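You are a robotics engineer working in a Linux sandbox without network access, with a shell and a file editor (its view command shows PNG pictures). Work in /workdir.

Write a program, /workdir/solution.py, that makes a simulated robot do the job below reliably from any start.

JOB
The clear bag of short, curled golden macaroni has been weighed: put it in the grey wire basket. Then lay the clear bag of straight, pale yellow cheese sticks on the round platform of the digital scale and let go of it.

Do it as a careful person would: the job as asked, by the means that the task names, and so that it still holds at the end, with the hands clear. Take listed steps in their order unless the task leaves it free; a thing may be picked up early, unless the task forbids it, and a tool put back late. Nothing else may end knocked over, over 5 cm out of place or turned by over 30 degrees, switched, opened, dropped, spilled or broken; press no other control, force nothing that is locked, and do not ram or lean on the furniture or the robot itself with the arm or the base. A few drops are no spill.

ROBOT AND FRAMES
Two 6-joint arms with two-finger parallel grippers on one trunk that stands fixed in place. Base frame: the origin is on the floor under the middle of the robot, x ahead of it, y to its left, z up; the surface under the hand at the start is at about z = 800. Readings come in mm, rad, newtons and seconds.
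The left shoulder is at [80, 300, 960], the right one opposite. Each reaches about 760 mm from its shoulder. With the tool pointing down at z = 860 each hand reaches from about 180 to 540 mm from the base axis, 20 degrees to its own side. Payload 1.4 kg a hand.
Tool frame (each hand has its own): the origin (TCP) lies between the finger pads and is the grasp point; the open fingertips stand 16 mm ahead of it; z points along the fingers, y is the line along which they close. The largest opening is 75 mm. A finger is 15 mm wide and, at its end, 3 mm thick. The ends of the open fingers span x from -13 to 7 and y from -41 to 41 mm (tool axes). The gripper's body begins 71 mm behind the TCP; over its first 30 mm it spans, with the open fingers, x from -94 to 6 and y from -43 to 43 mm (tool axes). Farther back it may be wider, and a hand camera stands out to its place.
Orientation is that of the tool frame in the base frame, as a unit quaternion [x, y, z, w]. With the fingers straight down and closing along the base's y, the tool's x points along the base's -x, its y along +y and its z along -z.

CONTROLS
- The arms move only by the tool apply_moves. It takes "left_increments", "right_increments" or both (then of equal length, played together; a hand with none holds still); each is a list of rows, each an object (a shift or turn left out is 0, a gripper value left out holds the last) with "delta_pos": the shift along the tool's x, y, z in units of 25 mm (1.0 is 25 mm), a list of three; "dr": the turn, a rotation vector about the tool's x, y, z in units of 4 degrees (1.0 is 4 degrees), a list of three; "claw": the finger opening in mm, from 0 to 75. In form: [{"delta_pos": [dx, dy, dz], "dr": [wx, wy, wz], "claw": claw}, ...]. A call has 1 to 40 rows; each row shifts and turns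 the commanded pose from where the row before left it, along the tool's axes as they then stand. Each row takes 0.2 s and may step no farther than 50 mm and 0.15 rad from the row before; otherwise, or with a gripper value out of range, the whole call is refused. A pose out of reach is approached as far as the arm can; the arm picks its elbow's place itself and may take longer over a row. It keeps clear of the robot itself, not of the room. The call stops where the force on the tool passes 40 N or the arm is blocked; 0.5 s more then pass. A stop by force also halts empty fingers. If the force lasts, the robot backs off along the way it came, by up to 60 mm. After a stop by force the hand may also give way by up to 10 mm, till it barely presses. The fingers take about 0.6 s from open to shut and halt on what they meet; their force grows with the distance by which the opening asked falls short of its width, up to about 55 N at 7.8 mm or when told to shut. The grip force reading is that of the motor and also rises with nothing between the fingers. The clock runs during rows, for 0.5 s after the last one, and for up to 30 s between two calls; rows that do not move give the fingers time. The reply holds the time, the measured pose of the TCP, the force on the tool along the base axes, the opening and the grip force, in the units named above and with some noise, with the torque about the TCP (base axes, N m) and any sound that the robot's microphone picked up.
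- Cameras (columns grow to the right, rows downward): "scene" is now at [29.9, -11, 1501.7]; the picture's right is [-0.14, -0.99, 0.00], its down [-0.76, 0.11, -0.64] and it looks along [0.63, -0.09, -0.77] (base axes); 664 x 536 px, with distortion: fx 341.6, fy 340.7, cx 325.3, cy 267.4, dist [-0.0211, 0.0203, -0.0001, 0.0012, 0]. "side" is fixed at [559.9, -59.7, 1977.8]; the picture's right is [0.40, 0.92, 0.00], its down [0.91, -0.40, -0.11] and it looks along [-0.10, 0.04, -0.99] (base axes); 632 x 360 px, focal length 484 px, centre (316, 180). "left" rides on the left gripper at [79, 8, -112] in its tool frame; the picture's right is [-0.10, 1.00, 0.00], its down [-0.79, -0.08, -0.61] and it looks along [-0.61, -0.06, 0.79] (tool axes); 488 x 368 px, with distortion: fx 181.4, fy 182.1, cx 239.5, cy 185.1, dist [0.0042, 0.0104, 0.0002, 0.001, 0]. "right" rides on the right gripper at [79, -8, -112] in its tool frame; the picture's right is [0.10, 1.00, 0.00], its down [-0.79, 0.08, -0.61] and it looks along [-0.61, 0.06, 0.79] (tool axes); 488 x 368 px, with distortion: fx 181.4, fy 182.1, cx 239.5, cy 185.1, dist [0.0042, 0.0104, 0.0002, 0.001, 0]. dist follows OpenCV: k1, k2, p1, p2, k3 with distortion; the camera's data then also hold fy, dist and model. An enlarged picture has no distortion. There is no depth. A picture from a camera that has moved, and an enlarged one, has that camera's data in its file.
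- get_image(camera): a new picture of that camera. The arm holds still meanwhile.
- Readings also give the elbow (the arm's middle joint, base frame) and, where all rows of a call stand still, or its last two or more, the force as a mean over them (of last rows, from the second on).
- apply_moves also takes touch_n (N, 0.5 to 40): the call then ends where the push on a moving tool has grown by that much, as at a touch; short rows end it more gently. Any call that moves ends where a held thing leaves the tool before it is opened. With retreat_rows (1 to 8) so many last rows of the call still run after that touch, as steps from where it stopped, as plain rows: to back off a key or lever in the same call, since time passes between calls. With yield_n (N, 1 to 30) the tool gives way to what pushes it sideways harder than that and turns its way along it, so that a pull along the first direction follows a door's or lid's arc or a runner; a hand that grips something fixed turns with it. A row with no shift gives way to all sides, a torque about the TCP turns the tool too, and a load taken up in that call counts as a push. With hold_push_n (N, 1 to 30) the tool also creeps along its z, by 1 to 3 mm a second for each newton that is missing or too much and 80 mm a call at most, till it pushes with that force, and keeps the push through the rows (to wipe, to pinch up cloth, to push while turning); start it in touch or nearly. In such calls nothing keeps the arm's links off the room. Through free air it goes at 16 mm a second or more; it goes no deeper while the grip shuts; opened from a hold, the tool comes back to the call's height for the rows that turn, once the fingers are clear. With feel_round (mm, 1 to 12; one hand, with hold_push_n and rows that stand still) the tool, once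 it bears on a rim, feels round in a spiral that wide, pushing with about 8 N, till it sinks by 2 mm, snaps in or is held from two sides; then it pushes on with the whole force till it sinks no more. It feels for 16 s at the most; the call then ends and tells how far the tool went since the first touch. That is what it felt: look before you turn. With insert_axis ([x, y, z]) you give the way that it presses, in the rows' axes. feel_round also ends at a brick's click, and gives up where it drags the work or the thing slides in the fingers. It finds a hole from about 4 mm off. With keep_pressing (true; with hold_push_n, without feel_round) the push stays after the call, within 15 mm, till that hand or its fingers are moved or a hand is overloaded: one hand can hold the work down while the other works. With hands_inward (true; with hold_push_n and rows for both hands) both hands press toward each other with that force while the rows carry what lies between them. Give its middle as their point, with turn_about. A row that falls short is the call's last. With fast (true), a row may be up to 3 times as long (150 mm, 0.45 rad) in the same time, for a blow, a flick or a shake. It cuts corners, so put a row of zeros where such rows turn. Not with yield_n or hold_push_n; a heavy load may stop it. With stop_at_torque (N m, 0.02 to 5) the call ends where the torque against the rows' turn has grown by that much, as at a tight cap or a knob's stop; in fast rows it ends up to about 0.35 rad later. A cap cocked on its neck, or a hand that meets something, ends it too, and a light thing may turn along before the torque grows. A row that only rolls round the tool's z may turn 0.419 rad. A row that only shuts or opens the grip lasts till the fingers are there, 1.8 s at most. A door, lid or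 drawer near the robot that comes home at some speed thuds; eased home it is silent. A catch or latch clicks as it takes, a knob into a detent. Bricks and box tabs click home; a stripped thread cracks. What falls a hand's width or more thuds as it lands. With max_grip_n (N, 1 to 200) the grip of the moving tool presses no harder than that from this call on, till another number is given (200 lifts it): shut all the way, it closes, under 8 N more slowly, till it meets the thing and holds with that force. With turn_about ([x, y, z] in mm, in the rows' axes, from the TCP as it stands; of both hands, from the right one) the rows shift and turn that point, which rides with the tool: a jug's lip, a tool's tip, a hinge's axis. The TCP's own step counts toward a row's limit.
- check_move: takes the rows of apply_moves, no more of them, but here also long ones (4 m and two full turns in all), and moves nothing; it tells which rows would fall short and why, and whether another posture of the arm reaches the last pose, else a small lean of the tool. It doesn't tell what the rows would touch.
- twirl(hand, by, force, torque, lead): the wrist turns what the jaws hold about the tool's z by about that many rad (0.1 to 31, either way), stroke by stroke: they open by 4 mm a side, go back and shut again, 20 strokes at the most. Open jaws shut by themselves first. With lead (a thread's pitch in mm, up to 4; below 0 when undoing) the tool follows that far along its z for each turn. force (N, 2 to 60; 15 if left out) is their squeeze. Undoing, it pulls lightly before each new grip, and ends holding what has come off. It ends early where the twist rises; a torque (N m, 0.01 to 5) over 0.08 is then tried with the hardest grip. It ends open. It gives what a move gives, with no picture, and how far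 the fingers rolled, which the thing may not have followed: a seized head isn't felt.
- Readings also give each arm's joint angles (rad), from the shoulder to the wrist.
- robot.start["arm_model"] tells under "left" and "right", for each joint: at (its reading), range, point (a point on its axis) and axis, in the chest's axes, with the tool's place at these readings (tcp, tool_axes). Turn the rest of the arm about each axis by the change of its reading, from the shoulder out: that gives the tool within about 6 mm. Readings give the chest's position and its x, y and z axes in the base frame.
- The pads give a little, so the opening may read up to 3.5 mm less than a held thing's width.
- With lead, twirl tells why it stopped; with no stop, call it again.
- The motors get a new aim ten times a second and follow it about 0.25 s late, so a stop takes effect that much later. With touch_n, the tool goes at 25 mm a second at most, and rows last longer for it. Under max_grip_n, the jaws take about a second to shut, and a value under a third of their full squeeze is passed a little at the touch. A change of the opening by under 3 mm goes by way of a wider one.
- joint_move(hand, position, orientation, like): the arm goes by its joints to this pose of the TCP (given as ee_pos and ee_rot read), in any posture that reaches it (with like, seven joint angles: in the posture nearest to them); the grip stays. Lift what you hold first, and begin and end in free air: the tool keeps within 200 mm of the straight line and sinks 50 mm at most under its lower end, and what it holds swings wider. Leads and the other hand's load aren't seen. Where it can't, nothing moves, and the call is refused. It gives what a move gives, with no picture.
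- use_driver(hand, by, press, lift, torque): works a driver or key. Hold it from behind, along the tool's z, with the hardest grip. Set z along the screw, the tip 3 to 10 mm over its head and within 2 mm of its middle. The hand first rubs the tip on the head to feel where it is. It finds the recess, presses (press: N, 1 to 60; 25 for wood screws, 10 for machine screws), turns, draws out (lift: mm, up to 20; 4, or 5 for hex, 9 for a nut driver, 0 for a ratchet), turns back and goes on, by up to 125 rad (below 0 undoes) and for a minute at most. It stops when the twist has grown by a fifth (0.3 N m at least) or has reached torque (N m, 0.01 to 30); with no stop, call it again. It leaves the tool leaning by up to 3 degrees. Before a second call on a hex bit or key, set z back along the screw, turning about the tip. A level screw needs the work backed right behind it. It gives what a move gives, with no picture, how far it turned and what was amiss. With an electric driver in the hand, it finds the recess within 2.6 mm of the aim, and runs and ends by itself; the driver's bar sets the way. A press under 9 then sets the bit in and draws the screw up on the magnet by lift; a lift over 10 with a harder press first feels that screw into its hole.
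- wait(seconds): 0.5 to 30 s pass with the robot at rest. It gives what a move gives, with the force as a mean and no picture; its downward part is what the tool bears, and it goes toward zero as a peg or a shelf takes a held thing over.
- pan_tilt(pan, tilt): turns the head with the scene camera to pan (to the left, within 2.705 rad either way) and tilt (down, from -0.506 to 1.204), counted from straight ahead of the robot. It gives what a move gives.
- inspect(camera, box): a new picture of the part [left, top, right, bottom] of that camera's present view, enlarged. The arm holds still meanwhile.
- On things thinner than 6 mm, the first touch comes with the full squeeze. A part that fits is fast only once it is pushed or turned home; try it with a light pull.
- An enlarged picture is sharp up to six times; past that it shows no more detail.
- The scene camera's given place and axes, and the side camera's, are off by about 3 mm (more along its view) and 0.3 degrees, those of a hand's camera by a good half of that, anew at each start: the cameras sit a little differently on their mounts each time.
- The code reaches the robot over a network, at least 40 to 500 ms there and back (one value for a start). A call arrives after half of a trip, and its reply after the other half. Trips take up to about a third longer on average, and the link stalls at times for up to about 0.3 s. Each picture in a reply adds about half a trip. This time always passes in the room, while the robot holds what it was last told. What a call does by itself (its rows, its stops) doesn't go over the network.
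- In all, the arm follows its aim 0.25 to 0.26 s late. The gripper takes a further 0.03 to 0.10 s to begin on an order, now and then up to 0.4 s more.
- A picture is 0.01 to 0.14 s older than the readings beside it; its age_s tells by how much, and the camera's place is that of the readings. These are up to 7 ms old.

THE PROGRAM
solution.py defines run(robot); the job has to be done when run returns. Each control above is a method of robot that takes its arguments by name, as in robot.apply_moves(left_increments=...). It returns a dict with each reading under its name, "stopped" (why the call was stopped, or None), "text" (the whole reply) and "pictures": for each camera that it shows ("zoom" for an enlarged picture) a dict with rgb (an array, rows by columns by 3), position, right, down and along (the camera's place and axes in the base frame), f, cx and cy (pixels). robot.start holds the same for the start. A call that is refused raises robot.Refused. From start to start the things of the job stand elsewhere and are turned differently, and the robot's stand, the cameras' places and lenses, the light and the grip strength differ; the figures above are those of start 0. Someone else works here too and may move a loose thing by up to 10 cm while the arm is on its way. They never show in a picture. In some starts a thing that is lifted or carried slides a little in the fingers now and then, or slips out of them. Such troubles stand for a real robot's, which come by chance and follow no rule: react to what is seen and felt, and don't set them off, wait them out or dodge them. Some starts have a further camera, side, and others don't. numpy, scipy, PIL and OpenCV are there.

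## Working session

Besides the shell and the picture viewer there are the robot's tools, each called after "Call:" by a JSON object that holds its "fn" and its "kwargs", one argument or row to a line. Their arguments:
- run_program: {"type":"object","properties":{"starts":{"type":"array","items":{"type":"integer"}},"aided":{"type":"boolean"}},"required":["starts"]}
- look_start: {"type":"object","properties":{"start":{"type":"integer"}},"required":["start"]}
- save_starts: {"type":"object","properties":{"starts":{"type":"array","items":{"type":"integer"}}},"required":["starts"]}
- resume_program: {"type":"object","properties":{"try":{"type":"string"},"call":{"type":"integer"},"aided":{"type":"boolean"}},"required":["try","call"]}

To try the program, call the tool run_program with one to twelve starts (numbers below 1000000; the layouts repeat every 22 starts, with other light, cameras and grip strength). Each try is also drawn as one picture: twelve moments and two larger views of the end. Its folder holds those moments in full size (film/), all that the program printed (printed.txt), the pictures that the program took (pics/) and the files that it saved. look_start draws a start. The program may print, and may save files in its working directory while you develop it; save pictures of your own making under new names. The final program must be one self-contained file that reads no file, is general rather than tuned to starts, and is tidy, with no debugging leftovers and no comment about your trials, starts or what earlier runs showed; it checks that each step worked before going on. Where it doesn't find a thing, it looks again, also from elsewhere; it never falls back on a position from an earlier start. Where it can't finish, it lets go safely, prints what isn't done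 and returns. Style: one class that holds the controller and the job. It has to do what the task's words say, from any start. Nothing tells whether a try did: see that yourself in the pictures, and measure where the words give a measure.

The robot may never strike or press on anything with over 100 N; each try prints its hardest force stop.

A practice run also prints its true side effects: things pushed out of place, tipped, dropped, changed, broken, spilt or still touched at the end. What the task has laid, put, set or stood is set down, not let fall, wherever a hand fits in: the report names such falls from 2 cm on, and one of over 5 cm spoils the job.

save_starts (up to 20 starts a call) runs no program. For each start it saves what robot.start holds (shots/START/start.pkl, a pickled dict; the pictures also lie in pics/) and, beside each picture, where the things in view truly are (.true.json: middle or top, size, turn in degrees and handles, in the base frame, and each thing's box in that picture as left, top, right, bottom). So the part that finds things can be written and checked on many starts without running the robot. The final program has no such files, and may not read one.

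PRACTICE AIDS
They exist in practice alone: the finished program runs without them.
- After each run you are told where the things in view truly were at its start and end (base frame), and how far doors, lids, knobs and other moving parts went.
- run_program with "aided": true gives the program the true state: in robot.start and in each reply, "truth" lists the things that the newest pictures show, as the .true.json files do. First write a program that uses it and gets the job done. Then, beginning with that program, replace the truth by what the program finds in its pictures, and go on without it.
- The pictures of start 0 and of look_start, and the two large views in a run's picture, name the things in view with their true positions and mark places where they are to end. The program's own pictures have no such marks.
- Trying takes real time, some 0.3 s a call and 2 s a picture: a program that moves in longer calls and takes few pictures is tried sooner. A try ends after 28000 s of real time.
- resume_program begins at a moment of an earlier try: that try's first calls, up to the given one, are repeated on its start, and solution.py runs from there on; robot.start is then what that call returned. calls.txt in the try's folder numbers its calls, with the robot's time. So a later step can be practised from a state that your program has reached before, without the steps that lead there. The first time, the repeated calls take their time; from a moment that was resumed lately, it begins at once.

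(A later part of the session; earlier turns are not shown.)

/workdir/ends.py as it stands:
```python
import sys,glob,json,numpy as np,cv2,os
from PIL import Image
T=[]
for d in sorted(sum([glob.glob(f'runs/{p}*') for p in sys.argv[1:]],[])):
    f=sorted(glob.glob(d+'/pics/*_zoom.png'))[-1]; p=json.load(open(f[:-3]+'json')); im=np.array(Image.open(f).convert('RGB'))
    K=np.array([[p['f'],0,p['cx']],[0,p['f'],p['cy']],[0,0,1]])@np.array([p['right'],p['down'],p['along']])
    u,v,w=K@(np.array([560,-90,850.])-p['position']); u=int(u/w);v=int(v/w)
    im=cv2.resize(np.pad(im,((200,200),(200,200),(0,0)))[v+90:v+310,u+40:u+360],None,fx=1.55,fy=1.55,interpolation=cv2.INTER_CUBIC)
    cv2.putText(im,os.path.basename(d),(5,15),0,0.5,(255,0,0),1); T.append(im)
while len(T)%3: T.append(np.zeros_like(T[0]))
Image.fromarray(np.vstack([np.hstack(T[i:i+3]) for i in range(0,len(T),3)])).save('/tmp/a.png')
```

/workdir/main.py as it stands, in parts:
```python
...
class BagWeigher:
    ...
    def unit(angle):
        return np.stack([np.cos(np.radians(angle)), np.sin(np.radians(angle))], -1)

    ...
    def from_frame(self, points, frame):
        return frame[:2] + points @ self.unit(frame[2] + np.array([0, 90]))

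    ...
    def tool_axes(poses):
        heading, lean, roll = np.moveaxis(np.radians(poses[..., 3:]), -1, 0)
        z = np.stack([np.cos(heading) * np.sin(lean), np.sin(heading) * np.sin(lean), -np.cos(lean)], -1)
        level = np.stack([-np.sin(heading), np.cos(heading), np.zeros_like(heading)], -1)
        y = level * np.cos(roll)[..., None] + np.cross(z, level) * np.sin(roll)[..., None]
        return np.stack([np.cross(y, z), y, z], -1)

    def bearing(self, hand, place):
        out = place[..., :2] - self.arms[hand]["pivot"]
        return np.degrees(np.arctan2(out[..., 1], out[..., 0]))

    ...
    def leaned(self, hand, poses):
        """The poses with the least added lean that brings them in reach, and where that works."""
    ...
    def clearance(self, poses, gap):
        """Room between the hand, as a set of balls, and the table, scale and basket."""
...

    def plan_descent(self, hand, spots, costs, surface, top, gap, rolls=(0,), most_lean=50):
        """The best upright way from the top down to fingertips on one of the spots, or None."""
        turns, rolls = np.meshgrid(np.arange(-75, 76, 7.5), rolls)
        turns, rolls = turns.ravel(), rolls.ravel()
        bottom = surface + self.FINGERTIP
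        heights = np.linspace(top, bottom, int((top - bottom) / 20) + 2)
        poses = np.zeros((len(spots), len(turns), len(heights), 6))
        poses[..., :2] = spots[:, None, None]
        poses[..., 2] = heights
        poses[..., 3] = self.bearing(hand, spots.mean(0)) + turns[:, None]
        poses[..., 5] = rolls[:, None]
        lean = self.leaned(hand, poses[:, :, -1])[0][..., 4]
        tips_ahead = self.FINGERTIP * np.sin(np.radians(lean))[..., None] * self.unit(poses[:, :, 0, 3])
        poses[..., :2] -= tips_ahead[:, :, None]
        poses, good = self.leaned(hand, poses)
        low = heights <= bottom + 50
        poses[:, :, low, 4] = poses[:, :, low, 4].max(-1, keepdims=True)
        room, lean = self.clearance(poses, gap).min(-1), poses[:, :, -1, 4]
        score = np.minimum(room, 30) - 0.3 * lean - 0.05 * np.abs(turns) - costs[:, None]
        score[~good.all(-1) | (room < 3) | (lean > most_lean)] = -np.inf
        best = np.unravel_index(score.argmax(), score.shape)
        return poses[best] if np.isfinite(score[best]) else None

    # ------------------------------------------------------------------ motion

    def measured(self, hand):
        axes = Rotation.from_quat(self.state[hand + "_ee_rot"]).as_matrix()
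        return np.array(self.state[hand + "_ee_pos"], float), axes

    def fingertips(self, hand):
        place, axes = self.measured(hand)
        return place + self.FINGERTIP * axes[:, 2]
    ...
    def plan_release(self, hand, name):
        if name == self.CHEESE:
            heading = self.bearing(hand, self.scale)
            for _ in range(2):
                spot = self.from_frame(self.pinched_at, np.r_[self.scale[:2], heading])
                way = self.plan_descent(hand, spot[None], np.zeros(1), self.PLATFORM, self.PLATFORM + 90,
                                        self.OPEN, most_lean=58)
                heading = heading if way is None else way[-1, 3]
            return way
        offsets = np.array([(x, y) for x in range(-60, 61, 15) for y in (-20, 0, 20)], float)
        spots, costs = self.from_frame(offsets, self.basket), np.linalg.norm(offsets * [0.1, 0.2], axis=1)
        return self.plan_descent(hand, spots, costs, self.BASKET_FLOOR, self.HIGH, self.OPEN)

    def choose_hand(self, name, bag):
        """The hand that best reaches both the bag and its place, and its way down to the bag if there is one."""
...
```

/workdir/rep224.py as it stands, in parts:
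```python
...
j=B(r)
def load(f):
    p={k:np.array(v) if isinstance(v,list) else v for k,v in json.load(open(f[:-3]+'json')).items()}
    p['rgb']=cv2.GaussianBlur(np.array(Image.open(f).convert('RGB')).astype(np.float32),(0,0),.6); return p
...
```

```bash
cd /workdir && cp main.py main_v6.py && python - <<'E'
s=open('main.py').read()
a=s.index('    def plan_descent(')
b=s.index('    # ------------------------------------------------------------------ motion')
new='''    def plan_descent(self, hand, spots, costs, surface, top, gap, rolls=(0,), most_lean=50, offset=(0, 0)):
        """The best upright way from the top down to fingertips on one of the spots, or None.

        The offset, ahead of the spot and to its left, turns with the hand.
        The hand leans more than its reach asks for only where there is no room otherwise.
        """
        turns, rolls = np.meshgrid(np.arange(-75, 76, 7.5), rolls)
        turns, rolls = turns.ravel(), rolls.ravel()
        headings = self.bearing(hand, spots.mean(0)) + turns
        bottom = surface + self.FINGERTIP
        heights = np.linspace(top, bottom, int((top - bottom) / 20) + 2)
        low = heights <= bottom + 50
        for least_lean in np.arange(0, most_lean, 12):
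            poses = np.zeros((len(spots), len(turns), len(heights), 6))
            poses[..., :2] = (spots[:, None] + np.array(offset) @ self.unit(headings[:, None] + [0, 90]))[:, :, None]
            poses[..., 2] = heights
            poses[..., 3:] = np.column_stack([headings, np.full(len(turns), least_lean), rolls])[:, None]
            lean = self.leaned(hand, poses[:, :, -1])[0][..., 4]
            poses[..., :2] -= (self.FINGERTIP * np.sin(np.radians(lean))[..., None] * self.unit(headings))[:, :, None]
            poses, good = self.leaned(hand, poses)
            poses[:, :, low, 4] = poses[:, :, low, 4].max(-1, keepdims=True)
            room, lean = self.clearance(poses, gap).min(-1), poses[:, :, -1, 4]
            score = np.minimum(room, 30) - 0.3 * lean - 0.05 * np.abs(turns) - costs[:, None]
            score[~good.all(-1) | (room < 3) | (lean > most_lean)] = -np.inf
            if np.isfinite(score).any():
                return poses[np.unravel_index(score.argmax(), score.shape)]
        return None

'''
s=s[:a]+new+s[b:]
a=s.index('            heading = self.bearing(hand, self.scale)')
b=s.index('        offsets = np.array([(x, y) for x in range(-60')
s=s[:a]+'''            offsets = np.array([[0, 0]] + [10 * self.unit(a) for a in range(0, 360, 45)])
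            return self.plan_descent(hand, self.scale[:2] + offsets, 1.5 * np.linalg.norm(offsets, axis=1),
                                     self.PLATFORM, self.PLATFORM + 90, self.OPEN, most_lean=58,
                                     offset=self.pinched_at)
'''+s[b:]
open('main.py','w').write(s)
E
python rep224.py
cat > crowd.py <<'E'
import sys,pickle,time,numpy as np,importlib
from multiprocessing import Pool
np.set_printoptions(precision=1,suppress=True,linewidth=160)
B=importlib.import_module(sys.argv[1]).BagWeigher
class R: pass
r=R(); r.start=pickle.load(open('shots/4/start.pkl','rb'))
def one(seed):
    g=np.random.default_rng(seed); j=B(r)
    sx,sy=g.choice([500,550,600]),g.choice([-50,0,50])
    j.scale=np.array([sx,sy,0.])+g.normal(0,[2,2,1.5])
    while True:
        d=g.uniform(-100,100,2)
        if np.linalg.norm(d)<100 and (d[1]<66) and (seed%2 or d[1]>45): break
    j.basket=np.r_[np.array([sx-40,sy-230])+d,0]+g.normal(0,[2,2,1])
    out={'s':j.scale.round(),'b':j.basket.round()}
    bag={'middle':j.scale[:2]+g.normal(0,4,2),'support':j.PLATFORM}
    t=time.time()
    try:
        hand,way=j.choose_hand(j.MACARONI,bag); out['mac']=None if way is None else (hand,way[-1,4],j.clearance(way,75).min())
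    except j.Unfinished: out['mac']=None
    j.pinched_at=j.unit(g.uniform(0,360))*g.uniform(10,25)
    out['pa']=j.pinched_at
    way=j.plan_release('left',j.CHEESE)
    if way is None: out['che']=None
    else:
        tip=way[-1,:3]+16*j.tool_axes(way[-1])[:,2]
        mid=j.from_frame(-j.pinched_at,np.r_[tip[:2],way[-1,3]])
        out['che']=(way[-1,3],way[-1,4],j.clearance(way,75).min(),np.linalg.norm(mid-j.scale[:2]))
    out['t']=time.time()-t
    return out
if __name__=='__main__':
    res=Pool(4).map(one,range(300))
    print('mac none',sum(o['mac'] is None for o in res),'che none',sum(o['che'] is None for o in res),'t',np.percentile([o['t'] for o in res],[50,100]))
    c=np.array([o['che'] for o in res if o['che']]); print('cheese heading/lean/room/err',np.percentile(c,[0,5,25,50,75,95,100],axis=0),sep='\n')
    m=np.array([o['mac'][1:] for o in res if o['mac']]); print('mac lean/room',np.percentile(m,[0,5,25,50,75,95,100],axis=0).T,sep='\n')
    for o in [o for o in res if o['mac'] is None or o['che'] is None][:12]: print(o)
E
OMP_NUM_THREADS=1 python crowd.py main_v6; OMP_NUM_THREADS=1 python crowd.py main
```

```text
102 [500.  -3.   0.] [ 470. -174.    0.]
{'middle': array([515. , 212.5]), 'area': np.int64(7892), 'support': 800.0, 'hue': 49.45107650756836, 'flap': array([-0.8,  0.6])}
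left (array([ 501.6,    4.3,  852. , -102.1,   34. ,    0. ]), np.float64(12.353156483687588))
right (array([499.1,  -7.9, 852. ,  79. ,  22. ,   0. ]), np.float64(11.631305269656977))
left [515.  212.5 816.  -10.9   0.    0. ]
pinched_at [13.1 -7.2]
release (array([ 491.6,   -5. ,  852. , -109.6,   44. ,    0. ]), np.float64(14.611531592346012))
103 [500.  -3.   0.] [ 470. -174.    0.]
{'middle': array([515. , 212.6]), 'area': np.int64(7876), 'support': 800.0, 'hue': 49.49599838256836, 'flap': array([-0.8,  0.6])}
left (array([ 501.6,    4.3,  852. , -102.1,   34. ,    0. ]), np.float64(12.353156483687588))
right (array([499.1,  -7.9, 852. ,  79. ,  22. ,   0. ]), np.float64(11.631305269656977))
left [515.  212.6 816.  -10.9   0.    0. ]
pinched_at [13.1 -7.2]
release (array([ 491.6,   -5. ,  852. , -109.6,   44. ,    0. ]), np.float64(14.618115776499636))
142 [500.  -3.   0.] [ 470. -174.    0.]
{'middle': array([517.6, 188.4]), 'area': np.int64(6176), 'support': 800.0, 'hue': 49.51447677612305, 'flap': array([-0.3,  1. ])}
left (array([ 501.6,    4.3,  852. , -102.1,   34. ,    0. ]), np.float64(12.353156483687588))
right (array([499.1,  -7.9, 852. ,  79. ,  22. ,   0. ]), np.float64(11.631305269656977))
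left [517.6 188.4 816.  -13.7   2.    0. ]
pinched_at [  8.4 -12.8]
release (array([ 487.5,    0. ,  852. , -109.6,   38. ,    0. ]), np.float64(9.37977576537433))
mac none 0 che none 16 t [0.6 0.8]
cheese heading/lean/room/err
[[-110.5    8.     3.2    0. ]
 [ -98.7   12.    21.5    0. ]
 [ -83.5   28.    30.9    0.1]
 [ -63.8   36.    35.7    0.5]
 [ -30.6   44.    45.2    2. ]
 [ -14.7   52.    62.8    4.4]
 [  23.8   58.    64.5   36.8]]
mac lean/room
[[ 2.  14.  24.  36.  48.  50.  50. ]
 [ 3.2  6.2 13.7 21.6 38.1 61.8 64.3]]
{'s': array([498.,  52.,   1.]), 'b': array([ 512., -124.,    1.]), 'mac': ('right', np.float64(30.0), np.float64(13.474173748806706)), 'pa': array([  7.4, -14.9]), 'che': None, 't': 0.6152715682983398}
{'s': array([501.,   5.,  -1.]), 'b': array([ 457., -168.,   -0.]), 'mac': ('right', np.float64(22.0), np.float64(12.070928061451085)), 'pa': array([ -6.7, -23.5]), 'che': None, 't': 0.49389052391052246}
{'s': array([500.,  51.,  -0.]), 'b': array([ 403., -114.,    0.]), 'mac': ('right', np.float64(26.0), np.float64(5.261494464177709)), 'pa': array([-17.4,  -6.2]), 'che': None, 't': 0.5373024940490723}
{'s': array([500.,  48.,   1.]), 'b': array([ 391., -116.,    3.]), 'mac': ('right', np.float64(26.0), np.float64(7.758652537088633)), 'pa': array([13.1, 15.1]), 'che': None, 't': 0.6311285495758057}
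{'s': array([502.,  50.,  -1.]), 'b': array([ 488., -121.,   -1.]), 'mac': ('right', np.float64(26.0), np.float64(9.170569265596647)), 'pa': array([ -8.2, -18.4]), 'che': None, 't': 0.6342909336090088}
{'s': array([499.,   1.,  -2.]), 'b': array([ 481., -172.,    2.]), 'mac': ('right', np.float64(20.0), np.float64(11.980173696480904)), 'pa': array([-11.4, -21.3]), 'che': None, 't': 0.6549868583679199}
{'s': array([499.,  50.,   1.]), 'b': array([ 461., -129.,   -2.]), 'mac': ('right', np.float64(24.0), np.float64(9.53222414811707)), 'pa': array([12.1, 16.3]), 'che': None, 't': 0.6317811012268066}
{'s': array([499.,   0.,  -2.]), 'b': array([ 485., -170.,   -1.]), 'mac': ('right', np.float64(24.0), np.float64(15.33691234400743)), 'pa': array([ -8.6, -12.4]), 'che': None, 't': 0.6488077640533447}
{'s': array([501.,  49.,   3.]), 'b': array([ 534., -132.,   -0.]), 'mac': ('right', np.float64(30.0), np.float64(14.684007756009834)), 'pa': array([-11.4, -19.8]), 'che': None, 't': 0.6438894271850586}
{'s': array([499.,  52.,  -1.]), 'b': array([ 479., -142.,    0.]), 'mac': ('right', np.float64(30.0), np.float64(24.116300489819857)), 'pa': array([  4.1, -18.6]), 'che': None, 't': 0.6316242218017578}
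{'s': array([501.,  53.,  -1.]), 'b': array([ 483., -119.,    1.]), 'mac': ('right', np.float64(28.0), np.float64(8.304663735978949)), 'pa': array([10. ,  2.7]), 'che': None, 't': 0.6447856426239014}
{'s': array([499.,  51.,   2.]), 'b': array([ 499., -117.,   -0.]), 'mac': ('right', np.float64(26.0), np.float64(9.51519605608691)), 'pa': array([-20.2,  14.7]), 'che': None, 't': 0.6501133441925049}
mac none 0 che none 0 t [1.7 2.5]
cheese heading/lean/room/err
[[-109.6    6.     3.5    0. ]
 [-102.1   12.    15.8    0. ]
 [ -84.5   28.    30.2    0. ]
 [ -66.5   36.    34.6    0.4]
 [ -31.3   44.    44.7    0.8]
 [  -0.    50.1   62.9    1.9]
 [  23.2   56.    64.5   10.5]]
mac lean/room
[[ 2.  14.  24.  36.  48.  50.  50. ]
 [ 3.2  6.1 13.6 21.3 38.1 61.8 64.3]]
```

```bash
cd /workdir && cp main.py solution.py && awk 'length>120' solution.py | wc -l && python ends.py 037
```

```text
0
```

View /tmp/a.png

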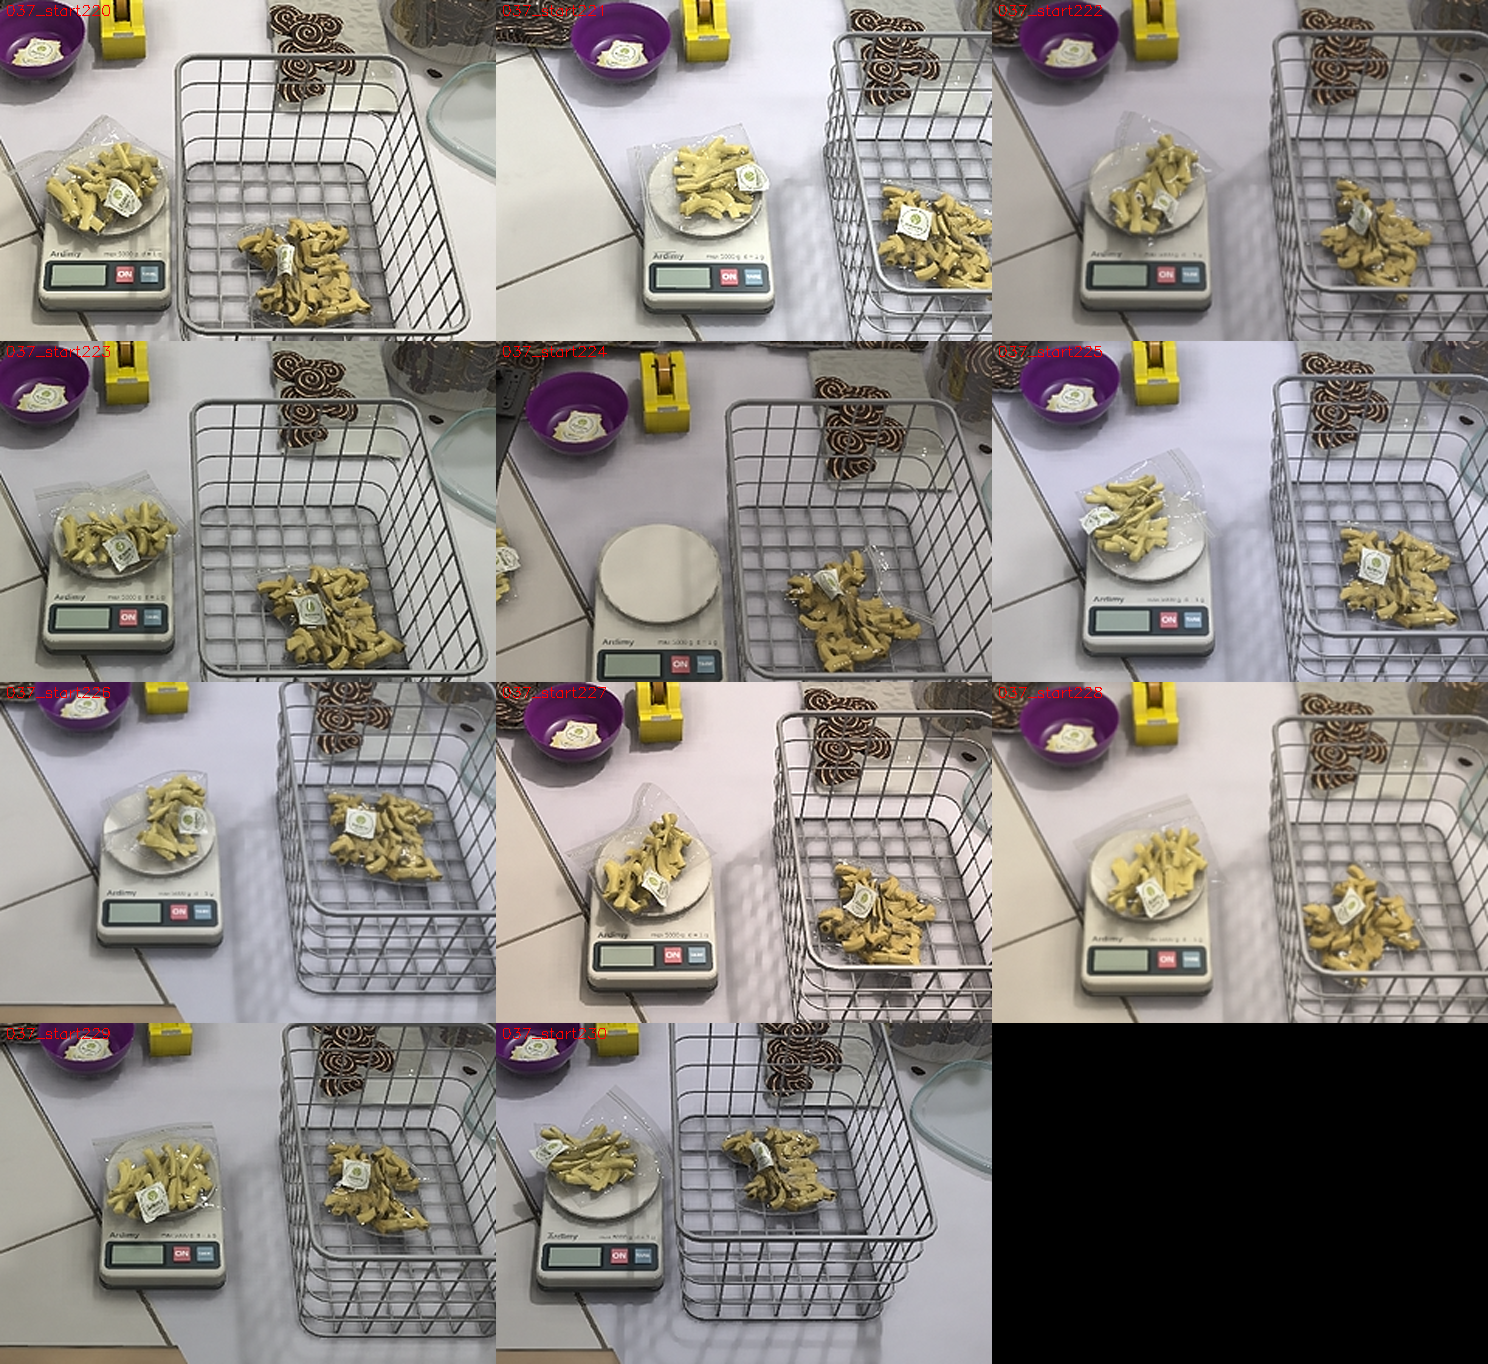

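Call:
{"fn": "run_program", "kwargs": {
  "starts": [224,231,232,233,234,235,236,237,238,239,240,241],
  "aided": false
}}

```text
start 224: the program ran to its end; ended at 253 s after 178 calls; force stops 0; side effects: none; picture: runs/038_start224/film.png
truly, at the start (base frame, mm): macaroni snack bag middle [515.0, 9.0, 851.0], turned -90.0 degrees; delivery basket middle [460.0, -230.0, 875.0], turned 0.0 degrees; cheese stick bag middle [503.0, 233.0, 813.0], turned 52.0 degrees; round scale platform middle [500.0, 0.0, 831.0], turned -90.0 degrees; tare key middle [400.0, -42.0, 826.0], slid to -0.0 (shut 0.0, open 2.0); power key middle [400.0, -19.0, 826.0], slid to -0.0 (shut 0.0, open 2.0); digital scale middle [470.0, 0.0, 814.0], turned -90.0 degrees; spiral cracker middle [661.0, -215.0, 816.0], turned -80.0 degrees; spiral cracker middle [683.0, -212.0, 823.0], turned 29.0 degrees; see-through lid middle [613.0, -441.0, 806.0], turned -42.0 degrees; spiral cracker middle [708.0, -261.0, 816.0], turned -5.0 degrees; spiral cracker middle [712.0, -235.0, 821.0], turned -20.0 degrees; spiral cracker middle [712.0, -211.0, 816.0], turned 10.0 degrees; cracker crumb middle [695.0, -376.0, 803.0], turned -90.0 degrees; spiral cracker middle [736.0, -229.0, 827.0], turned 5.0 degrees; zip bag bundle middle [747.0, -259.0, 806.0], turned -91.0 degrees
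truly, at the end (base frame, mm): macaroni snack bag middle [460.0, -251.0, 820.0]; delivery basket middle [460.0, -230.0, 875.0], turned 0.0 degrees; cheese stick bag middle [499.0, 5.0, 847.0]; round scale platform middle [501.0, 2.0, 831.0], turned -88.0 degrees; bucket lid middle [522.0, -622.0, 981.0], turned -90.0 degrees; round flowered jar middle [519.0, -618.0, 886.0], turned 110.0 degrees; see-through lid middle [613.0, -441.0, 806.0], turned -42.0 degrees
truly, parts that move: tare key slides from 0 (shut) to 2 (open) mm: -0 at the start, -0 to -0 on the way, -0 at the end; power key slides from 0 (shut) to 2 (open) mm: -0 at the start, -0 to -0 on the way, -0 at the end; tape roll turns from 0 (shut) to 360 (open) degrees: 0 at the start, 0 to 0 on the way, 0 at the end; second bag cabinet drawer slides from 0 (shut) to 455 (open) mm: 0 at the start, 0 to 0 on the way, 0 at the end
Done: the macaroni bag is in the basket and the cheese stick bag lies on the scale.

start 231: the program ran to its end; ended at 173 s after 110 calls; force stops 0; side effects: none; picture: runs/038_start231/film.png
truly, at the start (base frame, mm): macaroni snack bag middle [565.0, 9.0, 851.0], turned -90.0 degrees; delivery basket middle [510.0, -230.0, 875.0], turned 0.0 degrees; cheese stick bag middle [503.0, 180.0, 813.0], turned 101.0 degrees; round scale platform middle [550.0, 0.0, 831.0], turned -90.0 degrees; tare key middle [450.0, -42.0, 826.0], slid to -0.0 (shut 0.0, open 2.0); power key middle [450.0, -19.0, 826.0], slid to -0.0 (shut 0.0, open 2.0); digital scale middle [520.0, 0.0, 814.0], turned -90.0 degrees; spiral cracker middle [711.0, -215.0, 816.0], turned -80.0 degrees; spiral cracker middle [733.0, -212.0, 823.0], turned 29.0 degrees; see-through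 lid middle [663.0, -441.0, 806.0], turned -42.0 degrees; spiral cracker middle [758.0, -261.0, 816.0], turned -5.0 degrees; spiral cracker middle [762.0, -235.0, 821.0], turned -20.0 degrees; spiral cracker middle [762.0, -211.0, 816.0], turned 10.0 degrees; spiral cracker middle [786.0, -229.0, 827.0], turned 5.0 degrees; zip bag bundle middle [797.0, -259.0, 806.0], turned -91.0 degrees; spiral cracker middle [771.0, -397.0, 878.0], turned -118.0 degrees
truly, at the end (base frame, mm): macaroni snack bag middle [510.0, -240.0, 817.0]; delivery basket middle [510.0, -230.0, 875.0], turned 0.0 degrees; cheese stick bag middle [547.0, -14.0, 847.0]; round scale platform middle [551.0, 1.0, 831.0], turned -90.0 degrees; bucket lid middle [572.0, -622.0, 981.0], turned -90.0 degrees; round flowered jar middle [569.0, -618.0, 886.0], turned 110.0 degrees; see-through lid middle [663.0, -441.0, 806.0], turned -42.0 degrees
truly, parts that move: tare key slides from 0 (shut) to 2 (open) mm: -0 at the start, -0 to -0 on the way, -0 at the end; power key slides from 0 (shut) to 2 (open) mm: -0 at the start, -0 to -0 on the way, -0 at the end; tape roll turns from 0 (shut) to 360 (open) degrees: 0 at the start, 0 to 0 on the way, 0 at the end; second bag cabinet drawer slides from 0 (shut) to 455 (open) mm: 0 at the start, 0 to 0 on the way, 0 at the end
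Done: the macaroni bag is in the basket and the cheese stick bag lies on the scale.

start 232: the program ran to its end; ended at 158 s after 89 calls; force stops 0; side effects: none; picture: runs/038_start232/film.png
truly, at the start (base frame, mm): macaroni snack bag middle [615.0, 9.0, 851.0], turned -90.0 degrees; delivery basket middle [560.0, -230.0, 875.0], turned 0.0 degrees; cheese stick bag middle [729.0, 280.0, 813.0], turned -93.0 degrees; round scale platform middle [600.0, 0.0, 831.0], turned -90.0 degrees; tare key middle [500.0, -42.0, 826.0], slid to -0.0 (shut 0.0, open 2.0); power key middle [500.0, -19.0, 826.0], slid to -0.0 (shut 0.0, open 2.0); digital scale middle [570.0, 0.0, 814.0], turned -90.0 degrees; see-through lid middle [713.0, -441.0, 806.0], turned -42.0 degrees; round flowered jar middle [619.0, -618.0, 886.0], turned 110.0 degrees
truly, at the end (base frame, mm): macaroni snack bag middle [591.0, -217.0, 819.0]; delivery basket middle [560.0, -230.0, 875.0], turned 0.0 degrees; cheese stick bag middle [585.0, 7.0, 847.0]; round scale platform middle [601.0, 0.0, 831.0], turned -93.0 degrees; bucket lid middle [622.0, -622.0, 981.0], turned -90.0 degrees; round flowered jar middle [619.0, -618.0, 886.0], turned 110.0 degrees
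truly, parts that move: tare key slides from 0 (shut) to 2 (open) mm: -0 at the start, -0 to -0 on the way, -0 at the end; power key slides from 0 (shut) to 2 (open) mm: -0 at the start, -0 to -0 on the way, -0 at the end; tape roll turns from 0 (shut) to 360 (open) degrees: 0 at the start, 0 to 0 on the way, 0 at the end; second bag cabinet drawer slides from 0 (shut) to 455 (open) mm: 0 at the start, 0 to 0 on the way, 0 at the end
Done: the macaroni bag is in the basket and the cheese stick bag lies on the scale.

start 233: the program ran to its end; ended at 125 s after 80 calls; force stops 0; side effects: none; picture: runs/038_start233/film.png
truly, at the start (base frame, mm): macaroni snack bag middle [515.0, 9.0, 851.0], turned -90.0 degrees; delivery basket middle [460.0, -230.0, 875.0], turned 0.0 degrees; cheese stick bag middle [479.0, 164.0, 813.0], turned -119.0 degrees; round scale platform middle [500.0, 0.0, 831.0], turned -90.0 degrees; tare key middle [400.0, -42.0, 826.0], slid to -0.0 (shut 0.0, open 2.0); power key middle [400.0, -19.0, 826.0], slid to -0.0 (shut 0.0, open 2.0); digital scale middle [470.0, 0.0, 814.0], turned -90.0 degrees; spiral cracker middle [661.0, -215.0, 816.0], turned -80.0 degrees; spiral cracker middle [683.0, -212.0, 823.0], turned 29.0 degrees; see-through lid middle [613.0, -441.0, 806.0], turned -42.0 degrees; spiral cracker middle [708.0, -261.0, 816.0], turned -5.0 degrees; spiral cracker middle [712.0, -235.0, 821.0], turned -20.0 degrees; spiral cracker middle [712.0, -211.0, 816.0], turned 10.0 degrees; cracker crumb middle [695.0, -376.0, 803.0], turned -90.0 degrees; spiral cracker middle [736.0, -229.0, 827.0], turned 5.0 degrees; zip bag bundle middle [747.0, -259.0, 806.0], turned -91.0 degrees
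truly, at the end (base frame, mm): macaroni snack bag middle [453.0, -219.0, 818.0]; delivery basket middle [460.0, -230.0, 875.0], turned 0.0 degrees; cheese stick bag middle [521.0, 22.0, 848.0]; round scale platform middle [499.0, 1.0, 831.0], turned -89.0 degrees; bucket lid middle [522.0, -622.0, 981.0], turned -90.0 degrees; round flowered jar middle [519.0, -618.0, 886.0], turned 110.0 degrees; see-through lid middle [613.0, -441.0, 806.0], turned -42.0 degrees; tare key middle [400.0, -42.0, 826.0], slid to -0.0 (shut 0.0, open 2.0); spiral cracker middle [721.0, -397.0, 878.0], turned -118.0 degrees
truly, parts that move: tare key slides from 0 (shut) to 2 (open) mm: -0 at the start, -0 to -0 on the way, -0 at the end; power key slides from 0 (shut) to 2 (open) mm: -0 at the start, -0 to -0 on the way, -0 at the end; second bag cabinet drawer slides from 0 (shut) to 455 (open) mm: 0 at the start, 0 to 0 on the way, 0 at the end
Done: the macaroni bag is in the basket and the cheese stick bag lies on the scale.

start 234: the program ran to its end; ended at 275 s after 149 calls; force stops 0; side effects: none; picture: runs/038_start234/film.png
truly, at the start (base frame, mm): macaroni snack bag middle [565.0, 9.0, 851.0], turned -90.0 degrees; delivery basket middle [510.0, -230.0, 875.0], turned 0.0 degrees; cheese stick bag middle [523.0, 260.0, 813.0], turned 90.0 degrees; round scale platform middle [550.0, 0.0, 831.0], turned -90.0 degrees; tare key middle [450.0, -42.0, 826.0], slid to -0.0 (shut 0.0, open 2.0); power key middle [450.0, -19.0, 826.0], slid to -0.0 (shut 0.0, open 2.0); digital scale middle [520.0, 0.0, 814.0], turned -90.0 degrees; spiral cracker middle [711.0, -215.0, 816.0], turned -80.0 degrees; spiral cracker middle [733.0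, -212.0, 823.0], turned 29.0 degrees; see-through lid middle [663.0, -441.0, 806.0], turned -42.0 degrees; spiral cracker middle [758.0, -261.0, 816.0], turned -5.0 degrees; spiral cracker middle [762.0, -235.0, 821.0], turned -20.0 degrees; spiral cracker middle [762.0, -211.0, 816.0], turned 10.0 degrees; spiral cracker middle [786.0, -229.0, 827.0], turned 5.0 degrees; zip bag bundle middle [797.0, -259.0, 806.0], turned -91.0 degrees; spiral cracker middle [771.0, -397.0, 878.0], turned -118.0 degrees
truly, at the end (base frame, mm): macaroni snack bag middle [505.0, -212.0, 822.0]; delivery basket middle [510.0, -230.0, 875.0], turned 0.0 degrees; cheese stick bag middle [542.0, -1.0, 847.0]; round scale platform middle [550.0, 1.0, 831.0], turned -104.0 degrees; bucket lid middle [572.0, -622.0, 981.0], turned -90.0 degrees; round flowered jar middle [569.0, -618.0, 886.0], turned 110.0 degrees; see-through lid middle [663.0, -441.0, 806.0], turned -42.0 degrees
truly, parts that move: tare key slides from 0 (shut) to 2 (open) mm: -0 at the start, -0 to -0 on the way, -0 at the end; power key slides from 0 (shut) to 2 (open) mm: -0 at the start, -0 to -0 on the way, -0 at the end; tape roll turns from 0 (shut) to 360 (open) degrees: 0 at the start, 0 to 0 on the way, 0 at the end; second bag cabinet drawer slides from 0 (shut) to 455 (open) mm: 0 at the start, 0 to 0 on the way, 0 at the end
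Done: the macaroni bag is in the basket and the cheese stick bag lies on the scale.

start 235: the program ran to its end; ended at 122 s after 82 calls; force stops 0; side effects: none; picture: runs/038_start235/film.png
truly, at the start (base frame, mm): macaroni snack bag middle [565.0, 9.0, 851.0], turned -90.0 degrees; delivery basket middle [510.0, -230.0, 875.0], turned 0.0 degrees; cheese stick bag middle [616.0, 194.0, 813.0], turned 96.0 degrees; round scale platform middle [550.0, 0.0, 831.0], turned -90.0 degrees; tare key middle [450.0, -42.0, 826.0], slid to -0.0 (shut 0.0, open 2.0); power key middle [450.0, -19.0, 826.0], slid to -0.0 (shut 0.0, open 2.0); digital scale middle [520.0, 0.0, 814.0], turned -90.0 degrees; spiral cracker middle [711.0, -215.0, 816.0], turned -80.0 degrees; spiral cracker middle [733.0, -212.0, 823.0], turned 29.0 degrees; see-through lid middle [663.0, -441.0, 806.0], turned -42.0 degrees; spiral cracker middle [758.0, -261.0, 816.0], turned -5.0 degrees; spiral cracker middle [762.0, -235.0, 821.0], turned -20.0 degrees; spiral cracker middle [762.0, -211.0, 816.0], turned 10.0 degrees; spiral cracker middle [786.0, -229.0, 827.0], turned 5.0 degrees; zip bag bundle middle [797.0, -259.0, 806.0], turned -91.0 degrees; spiral cracker middle [771.0, -397.0, 878.0], turned -118.0 degrees
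truly, at the end (base frame, mm): macaroni snack bag middle [516.0, -227.0, 819.0]; delivery basket middle [510.0, -230.0, 875.0], turned 0.0 degrees; cheese stick bag middle [540.0, 7.0, 848.0]; round scale platform middle [551.0, -1.0, 831.0], turned -94.0 degrees; bucket lid middle [572.0, -622.0, 981.0], turned -90.0 degrees; round flowered jar middle [569.0, -618.0, 886.0], turned 110.0 degrees; see-through lid middle [663.0, -441.0, 806.0], turned -42.0 degrees
truly, parts that move: tare key slides from 0 (shut) to 2 (open) mm: -0 at the start, -0 to -0 on the way, -0 at the end; power key slides from 0 (shut) to 2 (open) mm: -0 at the start, -0 to -0 on the way, -0 at the end; tape roll turns from 0 (shut) to 360 (open) degrees: 0 at the start, 0 to 0 on the way, 0 at the end; second bag cabinet drawer slides from 0 (shut) to 455 (open) mm: 0 at the start, 0 to 0 on the way, 0 at the end
Done: the macaroni bag is in the basket and the cheese stick bag lies on the scale.

start 236: the program ran to its end; ended at 198 s after 113 calls; force stops 0; side effects: none; picture: runs/038_start236/film.png
truly, at the start (base frame, mm): macaroni snack bag middle [615.0, 9.0, 851.0], turned -90.0 degrees; delivery basket middle [560.0, -230.0, 875.0], turned 0.0 degrees; cheese stick bag middle [498.0, 231.0, 813.0], turned 83.0 degrees; round scale platform middle [600.0, 0.0, 831.0], turned -90.0 degrees; tare key middle [500.0, -42.0, 826.0], slid to -0.0 (shut 0.0, open 2.0); power key middle [500.0, -19.0, 826.0], slid to -0.0 (shut 0.0, open 2.0); digital scale middle [570.0, 0.0, 814.0], turned -90.0 degrees; see-through lid middle [713.0, -441.0, 806.0], turned -42.0 degrees; round flowered jar middle [619.0, -618.0, 886.0], turned 110.0 degrees
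truly, at the end (base frame, mm): macaroni snack bag middle [579.0, -239.0, 817.0]; delivery basket middle [560.0, -230.0, 875.0], turned 0.0 degrees; cheese stick bag middle [604.0, 6.0, 848.0]; round scale platform middle [601.0, 0.0, 831.0], turned -92.0 degrees; bucket lid middle [622.0, -622.0, 981.0], turned -90.0 degrees; round flowered jar middle [619.0, -618.0, 886.0], turned 110.0 degrees
truly, parts that move: tare key slides from 0 (shut) to 2 (open) mm: -0 at the start, -0 to -0 on the way, -0 at the end; power key slides from 0 (shut) to 2 (open) mm: -0 at the start, -0 to -0 on the way, -0 at the end; tape roll turns from 0 (shut) to 360 (open) degrees: 0 at the start, 0 to 0 on the way, 0 at the end; second bag cabinet drawer slides from 0 (shut) to 455 (open) mm: 0 at the start, 0 to 0 on the way, 0 at the end
Done: the macaroni bag is in the basket and the cheese stick bag lies on the scale.

start 237: the program ran to its end; ended at 122 s after 80 calls; force stops 0; side effects: none; picture: runs/038_start237/film.png
truly, at the start (base frame, mm): macaroni snack bag middle [565.0, 9.0, 851.0], turned -90.0 degrees; delivery basket middle [510.0, -230.0, 875.0], turned 0.0 degrees; cheese stick bag middle [604.0, 267.0, 813.0], turned 147.0 degrees; round scale platform middle [550.0, 0.0, 831.0], turned -90.0 degrees; tare key middle [450.0, -42.0, 826.0], slid to -0.0 (shut 0.0, open 2.0); power key middle [450.0, -19.0, 826.0], slid to -0.0 (shut 0.0, open 2.0); digital scale middle [520.0, 0.0, 814.0], turned -90.0 degrees; spiral cracker middle [711.0, -215.0, 816.0], turned -80.0 degrees; spiral cracker middle [733.0, -212.0, 823.0], turned 29.0 degrees; see-through lid middle [663.0, -441.0, 806.0], turned -42.0 degrees; spiral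 cracker middle [758.0, -261.0, 816.0], turned -5.0 degrees; spiral cracker middle [762.0, -235.0, 821.0], turned -20.0 degrees; spiral cracker middle [762.0, -211.0, 816.0], turned 10.0 degrees; cracker crumb middle [745.0, -376.0, 803.0], turned -90.0 degrees; spiral cracker middle [786.0, -229.0, 827.0], turned 5.0 degrees; zip bag bundle middle [797.0, -259.0, 806.0], turned -91.0 degrees
truly, at the end (base frame, mm): macaroni snack bag middle [503.0, -209.0, 819.0]; delivery basket middle [510.0, -230.0, 875.0], turned 0.0 degrees; cheese stick bag middle [547.0, 6.0, 847.0]; round scale platform middle [551.0, 1.0, 831.0], turned -90.0 degrees; bucket lid middle [572.0, -622.0, 981.0], turned -90.0 degrees; round flowered jar middle [569.0, -618.0, 886.0], turned 110.0 degrees; see-through lid middle [663.0, -441.0, 806.0], turned -42.0 degrees
truly, parts that move: tare key slides from 0 (shut) to 2 (open) mm: -0 at the start, -0 to -0 on the way, -0 at the end; power key slides from 0 (shut) to 2 (open) mm: -0 at the start, -0 to -0 on the way, -0 at the end; tape roll turns from 0 (shut) to 360 (open) degrees: 0 at the start, 0 to 0 on the way, 0 at the end; second bag cabinet drawer slides from 0 (shut) to 455 (open) mm: 0 at the start, 0 to 0 on the way, 0 at the end
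Done: the macaroni bag is in the basket and the cheese stick bag lies on the scale.

start 238: the program ran to its end; ended at 328 s after 206 calls; force stops 0; side effects: none; picture: runs/038_start238/film.png
truly, at the start (base frame, mm): macaroni snack bag middle [565.0, 9.0, 851.0], turned -90.0 degrees; delivery basket middle [461.0, -189.0, 875.0], turned -178.0 degrees; cheese stick bag middle [599.0, 168.0, 813.0], turned -87.0 degrees; round scale platform middle [550.0, 0.0, 831.0], turned -90.0 degrees; tare key middle [450.0, -42.0, 826.0], slid to -0.0 (shut 0.0, open 2.0); power key middle [450.0, -19.0, 826.0], slid to -0.0 (shut 0.0, open 2.0); digital scale middle [520.0, 0.0, 814.0], turned -90.0 degrees; spiral cracker middle [711.0, -215.0, 816.0], turned -80.0 degrees; spiral cracker middle [733.0, -212.0, 823.0], turned 29.0 degrees; see-through lid middle [663.0, -441.0, 806.0], turned -42.0 degrees; spiral cracker middle [758.0, -261.0, 816.0], turned -5.0 degrees; spiral cracker middle [762.0, -235.0, 821.0], turned -20.0 degrees; spiral cracker middle [762.0, -211.0, 816.0], turned 10.0 degrees; spiral cracker middle [786.0, -229.0, 827.0], turned 5.0 degrees; zip bag bundle middle [797.0, -259.0, 806.0], turned -91.0 degrees; spiral cracker middle [771.0, -397.0, 878.0], turned -118.0 degrees
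truly, at the end (base frame, mm): macaroni snack bag middle [452.0, -207.0, 819.0]; delivery basket middle [461.0, -189.0, 875.0], turned -178.0 degrees; cheese stick bag middle [560.0, 15.0, 847.0]; round scale platform middle [553.0, 0.0, 831.0], turned -94.0 degrees; bucket lid middle [572.0, -622.0, 981.0], turned -90.0 degrees; round flowered jar middle [569.0, -618.0, 886.0], turned 110.0 degrees; see-through lid middle [663.0, -441.0, 806.0], turned -42.0 degrees
truly, parts that move: tare key slides from 0 (shut) to 2 (open) mm: -0 at the start, -0 to -0 on the way, -0 at the end; power key slides from 0 (shut) to 2 (open) mm: -0 at the start, -0 to -0 on the way, -0 at the end; tape roll turns from 0 (shut) to 360 (open) degrees: 0 at the start, 0 to 0 on the way, 0 at the end; second bag cabinet drawer slides from 0 (shut) to 455 (open) mm: 0 at the start, 0 to 0 on the way, 0 at the end
Done: the macaroni bag is in the basket and the cheese stick bag lies on the scale.

start 239: the program ran to its end; ended at 135 s after 83 calls; force stops 0; side effects: none; picture: runs/038_start239/film.png
truly, at the start (base frame, mm): macaroni snack bag middle [565.0, 9.0, 851.0], turned -90.0 degrees; delivery basket middle [510.0, -230.0, 875.0], turned 0.0 degrees; cheese stick bag middle [660.0, 322.0, 813.0], turned -3.0 degrees; round scale platform middle [550.0, 0.0, 831.0], turned -90.0 degrees; tare key middle [450.0, -42.0, 826.0], slid to -0.0 (shut 0.0, open 2.0); power key middle [450.0, -19.0, 826.0], slid to -0.0 (shut 0.0, open 2.0); digital scale middle [520.0, 0.0, 814.0], turned -90.0 degrees; spiral cracker middle [711.0, -215.0, 816.0], turned -80.0 degrees; spiral cracker middle [733.0, -212.0, 823.0], turned 29.0 degrees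; see-through lid middle [663.0, -441.0, 806.0], turned -42.0 degrees; spiral cracker middle [758.0, -261.0, 816.0], turned -5.0 degrees; spiral cracker middle [762.0, -235.0, 821.0], turned -20.0 degrees; spiral cracker middle [762.0, -211.0, 816.0], turned 10.0 degrees; spiral cracker middle [786.0, -229.0, 827.0], turned 5.0 degrees; zip bag bundle middle [797.0, -259.0, 806.0], turned -91.0 degrees; spiral cracker middle [771.0, -397.0, 878.0], turned -118.0 degrees
truly, at the end (base frame, mm): macaroni snack bag middle [498.0, -217.0, 818.0]; delivery basket middle [510.0, -230.0, 875.0], turned 0.0 degrees; cheese stick bag middle [567.0, 8.0, 846.0]; round scale platform middle [551.0, -1.0, 831.0], turned -92.0 degrees; bucket lid middle [572.0, -622.0, 981.0], turned -90.0 degrees; round flowered jar middle [569.0, -618.0, 886.0], turned 110.0 degrees; see-through lid middle [663.0, -441.0, 806.0], turned -42.0 degrees
truly, parts that move: tare key slides from 0 (shut) to 2 (open) mm: -0 at the start, -0 to -0 on the way, -0 at the end; power key slides from 0 (shut) to 2 (open) mm: -0 at the start, -0 to -0 on the way, -0 at the end; tape roll turns from 0 (shut) to 360 (open) degrees: 0 at the start, 0 to 0 on the way, 0 at the end; second bag cabinet drawer slides from 0 (shut) to 455 (open) mm: 0 at the start, 0 to 0 on the way, 0 at the end
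Done: the macaroni bag is in the basket and the cheese stick bag lies on the scale.

start 240: the program ran to its end; ended at 204 s after 145 calls; force stops 0; side effects: none; picture: runs/038_start240/film.png
truly, at the start (base frame, mm): macaroni snack bag middle [515.0, 59.0, 851.0], turned -90.0 degrees; delivery basket middle [460.0, -180.0, 875.0], turned 0.0 degrees; cheese stick bag middle [499.0, 268.0, 813.0], turned 103.0 degrees; round scale platform middle [500.0, 50.0, 831.0], turned -90.0 degrees; round flowered jar middle [519.0, -568.0, 886.0], turned 110.0 degrees; bucket lid middle [522.0, -572.0, 981.0], turned -90.0 degrees; see-through lid middle [613.0, -391.0, 806.0], turned -42.0 degrees; digital scale middle [470.0, 50.0, 814.0], turned -90.0 degrees; power key middle [400.0, 31.0, 826.0], slid to -0.0 (shut 0.0, open 2.0); tare key middle [400.0, 8.0, 826.0], slid to -0.0 (shut 0.0, open 2.0); spiral cracker middle [721.0, -347.0, 878.0], turned -118.0 degrees; spiral cracker middle [728.0, -375.0, 870.0], turned -113.0 degrees; spiral cracker middle [734.0, -362.0, 899.0], turned -104.0 degrees; spiral cracker middle [739.0, -399.0, 893.0], turned 24.0 degrees; spiral cracker middle [737.0, -373.0, 844.0], turned 129.0 degrees; snack label middle [715.0, 147.0, 809.0], turned -80.0 degrees
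truly, at the end (base frame, mm): macaroni snack bag middle [460.0, -180.0, 816.0]; delivery basket middle [460.0, -180.0, 875.0], turned 0.0 degrees; cheese stick bag middle [508.0, 65.0, 847.0]; round scale platform middle [502.0, 50.0, 831.0], turned -90.0 degrees; bucket lid middle [522.0, -572.0, 981.0], turned -90.0 degrees; round flowered jar middle [519.0, -568.0, 886.0], turned 110.0 degrees; see-through lid middle [613.0, -391.0, 806.0], turned -42.0 degrees
truly, parts that move: power key slides from 0 (shut) to 2 (open) mm: -0 at the start, -0 to -0 on the way, -0 at the end; tare key slides from 0 (shut) to 2 (open) mm: -0 at the start, -0 to -0 on the way, -0 at the end
Done: the macaroni bag is in the basket and the cheese stick bag lies on the scale.

start 241: the program ran to its end; ended at 134 s after 83 calls; force stops 0; side effects: none; picture: runs/038_start241/film.png
truly, at the start (base frame, mm): macaroni snack bag middle [515.0, -41.0, 851.0], turned -90.0 degrees; delivery basket middle [460.0, -280.0, 875.0], turned 0.0 degrees; cheese stick bag middle [499.0, 179.0, 813.0], turned 118.0 degrees; round scale platform middle [500.0, -50.0, 831.0], turned -90.0 degrees; tare key middle [400.0, -92.0, 826.0], slid to -0.0 (shut 0.0, open 2.0); power key middle [400.0, -69.0, 826.0], slid to -0.0 (shut 0.0, open 2.0); digital scale middle [470.0, -50.0, 814.0], turned -90.0 degrees; spiral cracker middle [661.0, -265.0, 816.0], turned -80.0 degrees; spiral cracker middle [683.0, -262.0, 823.0], turned 29.0 degrees; see-through lid middle [613.0, -491.0, 806.0], turned -42.0 degrees; spiral cracker middle [708.0, -311.0, 816.0], turned -5.0 degrees; spiral cracker middle [712.0, -285.0, 821.0], turned -20.0 degrees; spiral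 cracker middle [712.0, -261.0, 816.0], turned 10.0 degrees; spiral cracker middle [736.0, -279.0, 827.0], turned 5.0 degrees; spiral cracker middle [721.0, -447.0, 878.0], turned -118.0 degrees; zip bag bundle middle [747.0, -309.0, 806.0], turned -91.0 degrees
truly, at the end (base frame, mm): macaroni snack bag middle [461.0, -270.0, 819.0]; delivery basket middle [460.0, -280.0, 875.0], turned 0.0 degrees; cheese stick bag middle [509.0, -46.0, 847.0]; round scale platform middle [501.0, -50.0, 831.0], turned -88.0 degrees; bucket lid middle [522.0, -672.0, 981.0], turned -90.0 degrees; round flowered jar middle [519.0, -668.0, 886.0], turned 110.0 degrees; see-through lid middle [613.0, -491.0, 806.0], turned -42.0 degrees; tare key middle [400.0, -92.0, 826.0], slid to -0.0 (shut 0.0, open 2.0); power key middle [400.0, -69.0, 826.0], slid to -0.0 (shut 0.0, open 2.0)
truly, parts that move: tare key slides from 0 (shut) to 2 (open) mm: -0 at the start, -0 to -0 on the way, -0 at the end; power key slides from 0 (shut) to 2 (open) mm: -0 at the start, -0 to -0 on the way, -0 at the end; tape roll turns from 0 (shut) to 360 (open) degrees: 0 at the start, 0 to 0 on the way, 0 at the end; second bag cabinet drawer slides from 0 (shut) to 455 (open) mm: 0 at the start, 0 to 0 on the way, 0 at the end
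Done: the macaroni bag is in the basket and the cheese stick bag lies on the scale.
```

```bash
cd /workdir && python ends.py 038 && for s in 224 234 238 240 233; do echo == $s; python - <<E
import re
L=[l.split() for l in open('runs/038_start$s/calls.txt')]
print(''.join({'apply_moves':'m','inspect':'I','get_image':'g','pan_tilt':'P'}[l[3]] for l in L))
E
done
```

```text
== 224
PgmmmmmmImmImmmmmmmmmmmmmmmmmmmmmmgmgmgmgmmImmImmmmmmmmmmmmmmmmgmgmgmgmmImmImmmmmmmmmmmmmmmmmmmmgmgmgmgmmImmmmmmmmmmmmmmmmmmImmmmmmmmgmgmgmgmmIImmImmmmmmmmmmmmImmmmmmmmgmgmgmgmmI
== 234
PgmmmmmmImmImmmmmmmmmmmmmmmmmmmmgmgmgmgmmImmImmmmmmmmmmmmmmmmmmmmgmgmgmgmmImmImmmmmmmmmmmmmmmImmmmmmmmgmgmgmgmmIImmImmmmmmmmmmmmmImmmmmmmmmgmgmgmgmmI
== 238
PgmmmmmmImmImmmmmmmmmmmmmmmmmmmmmmmmgmgmgmgmmImmImImmmmmmmmmmmmmmmmmmmmmmmmmgmgmgmgmmIIPgIPgIPgmmImIIPgIPgIPgmmmmmmmmmmmmmImmmmmmmmgmgmgmgmmIImmImmmmmmmmmmmmmgmgmgmgmmImmImmmmmmmmmmmmmmmmImmmmmmmmgmgmgmgmmI
== 240
PgmmmmmmImmImmmmmmmmmmmmmmmmmmmmmgmgmgmgmmImmmmmmmmmmmmmmmmmmmmmmmgmgmgmgmmImmImmmmmmmmmmmmImmmmmmmgmgmgmgmmIImmImmmmmmmmmmmmmImmmmmmmmgmgmgmgmmI
== 233
PgmmmmmmImmImmmmmmmmmmmmmImmmmmmmmgmgmgmgmmIImmImmmmmmmmmmmmmImmmmmmmmgmgmgmgmmI
```

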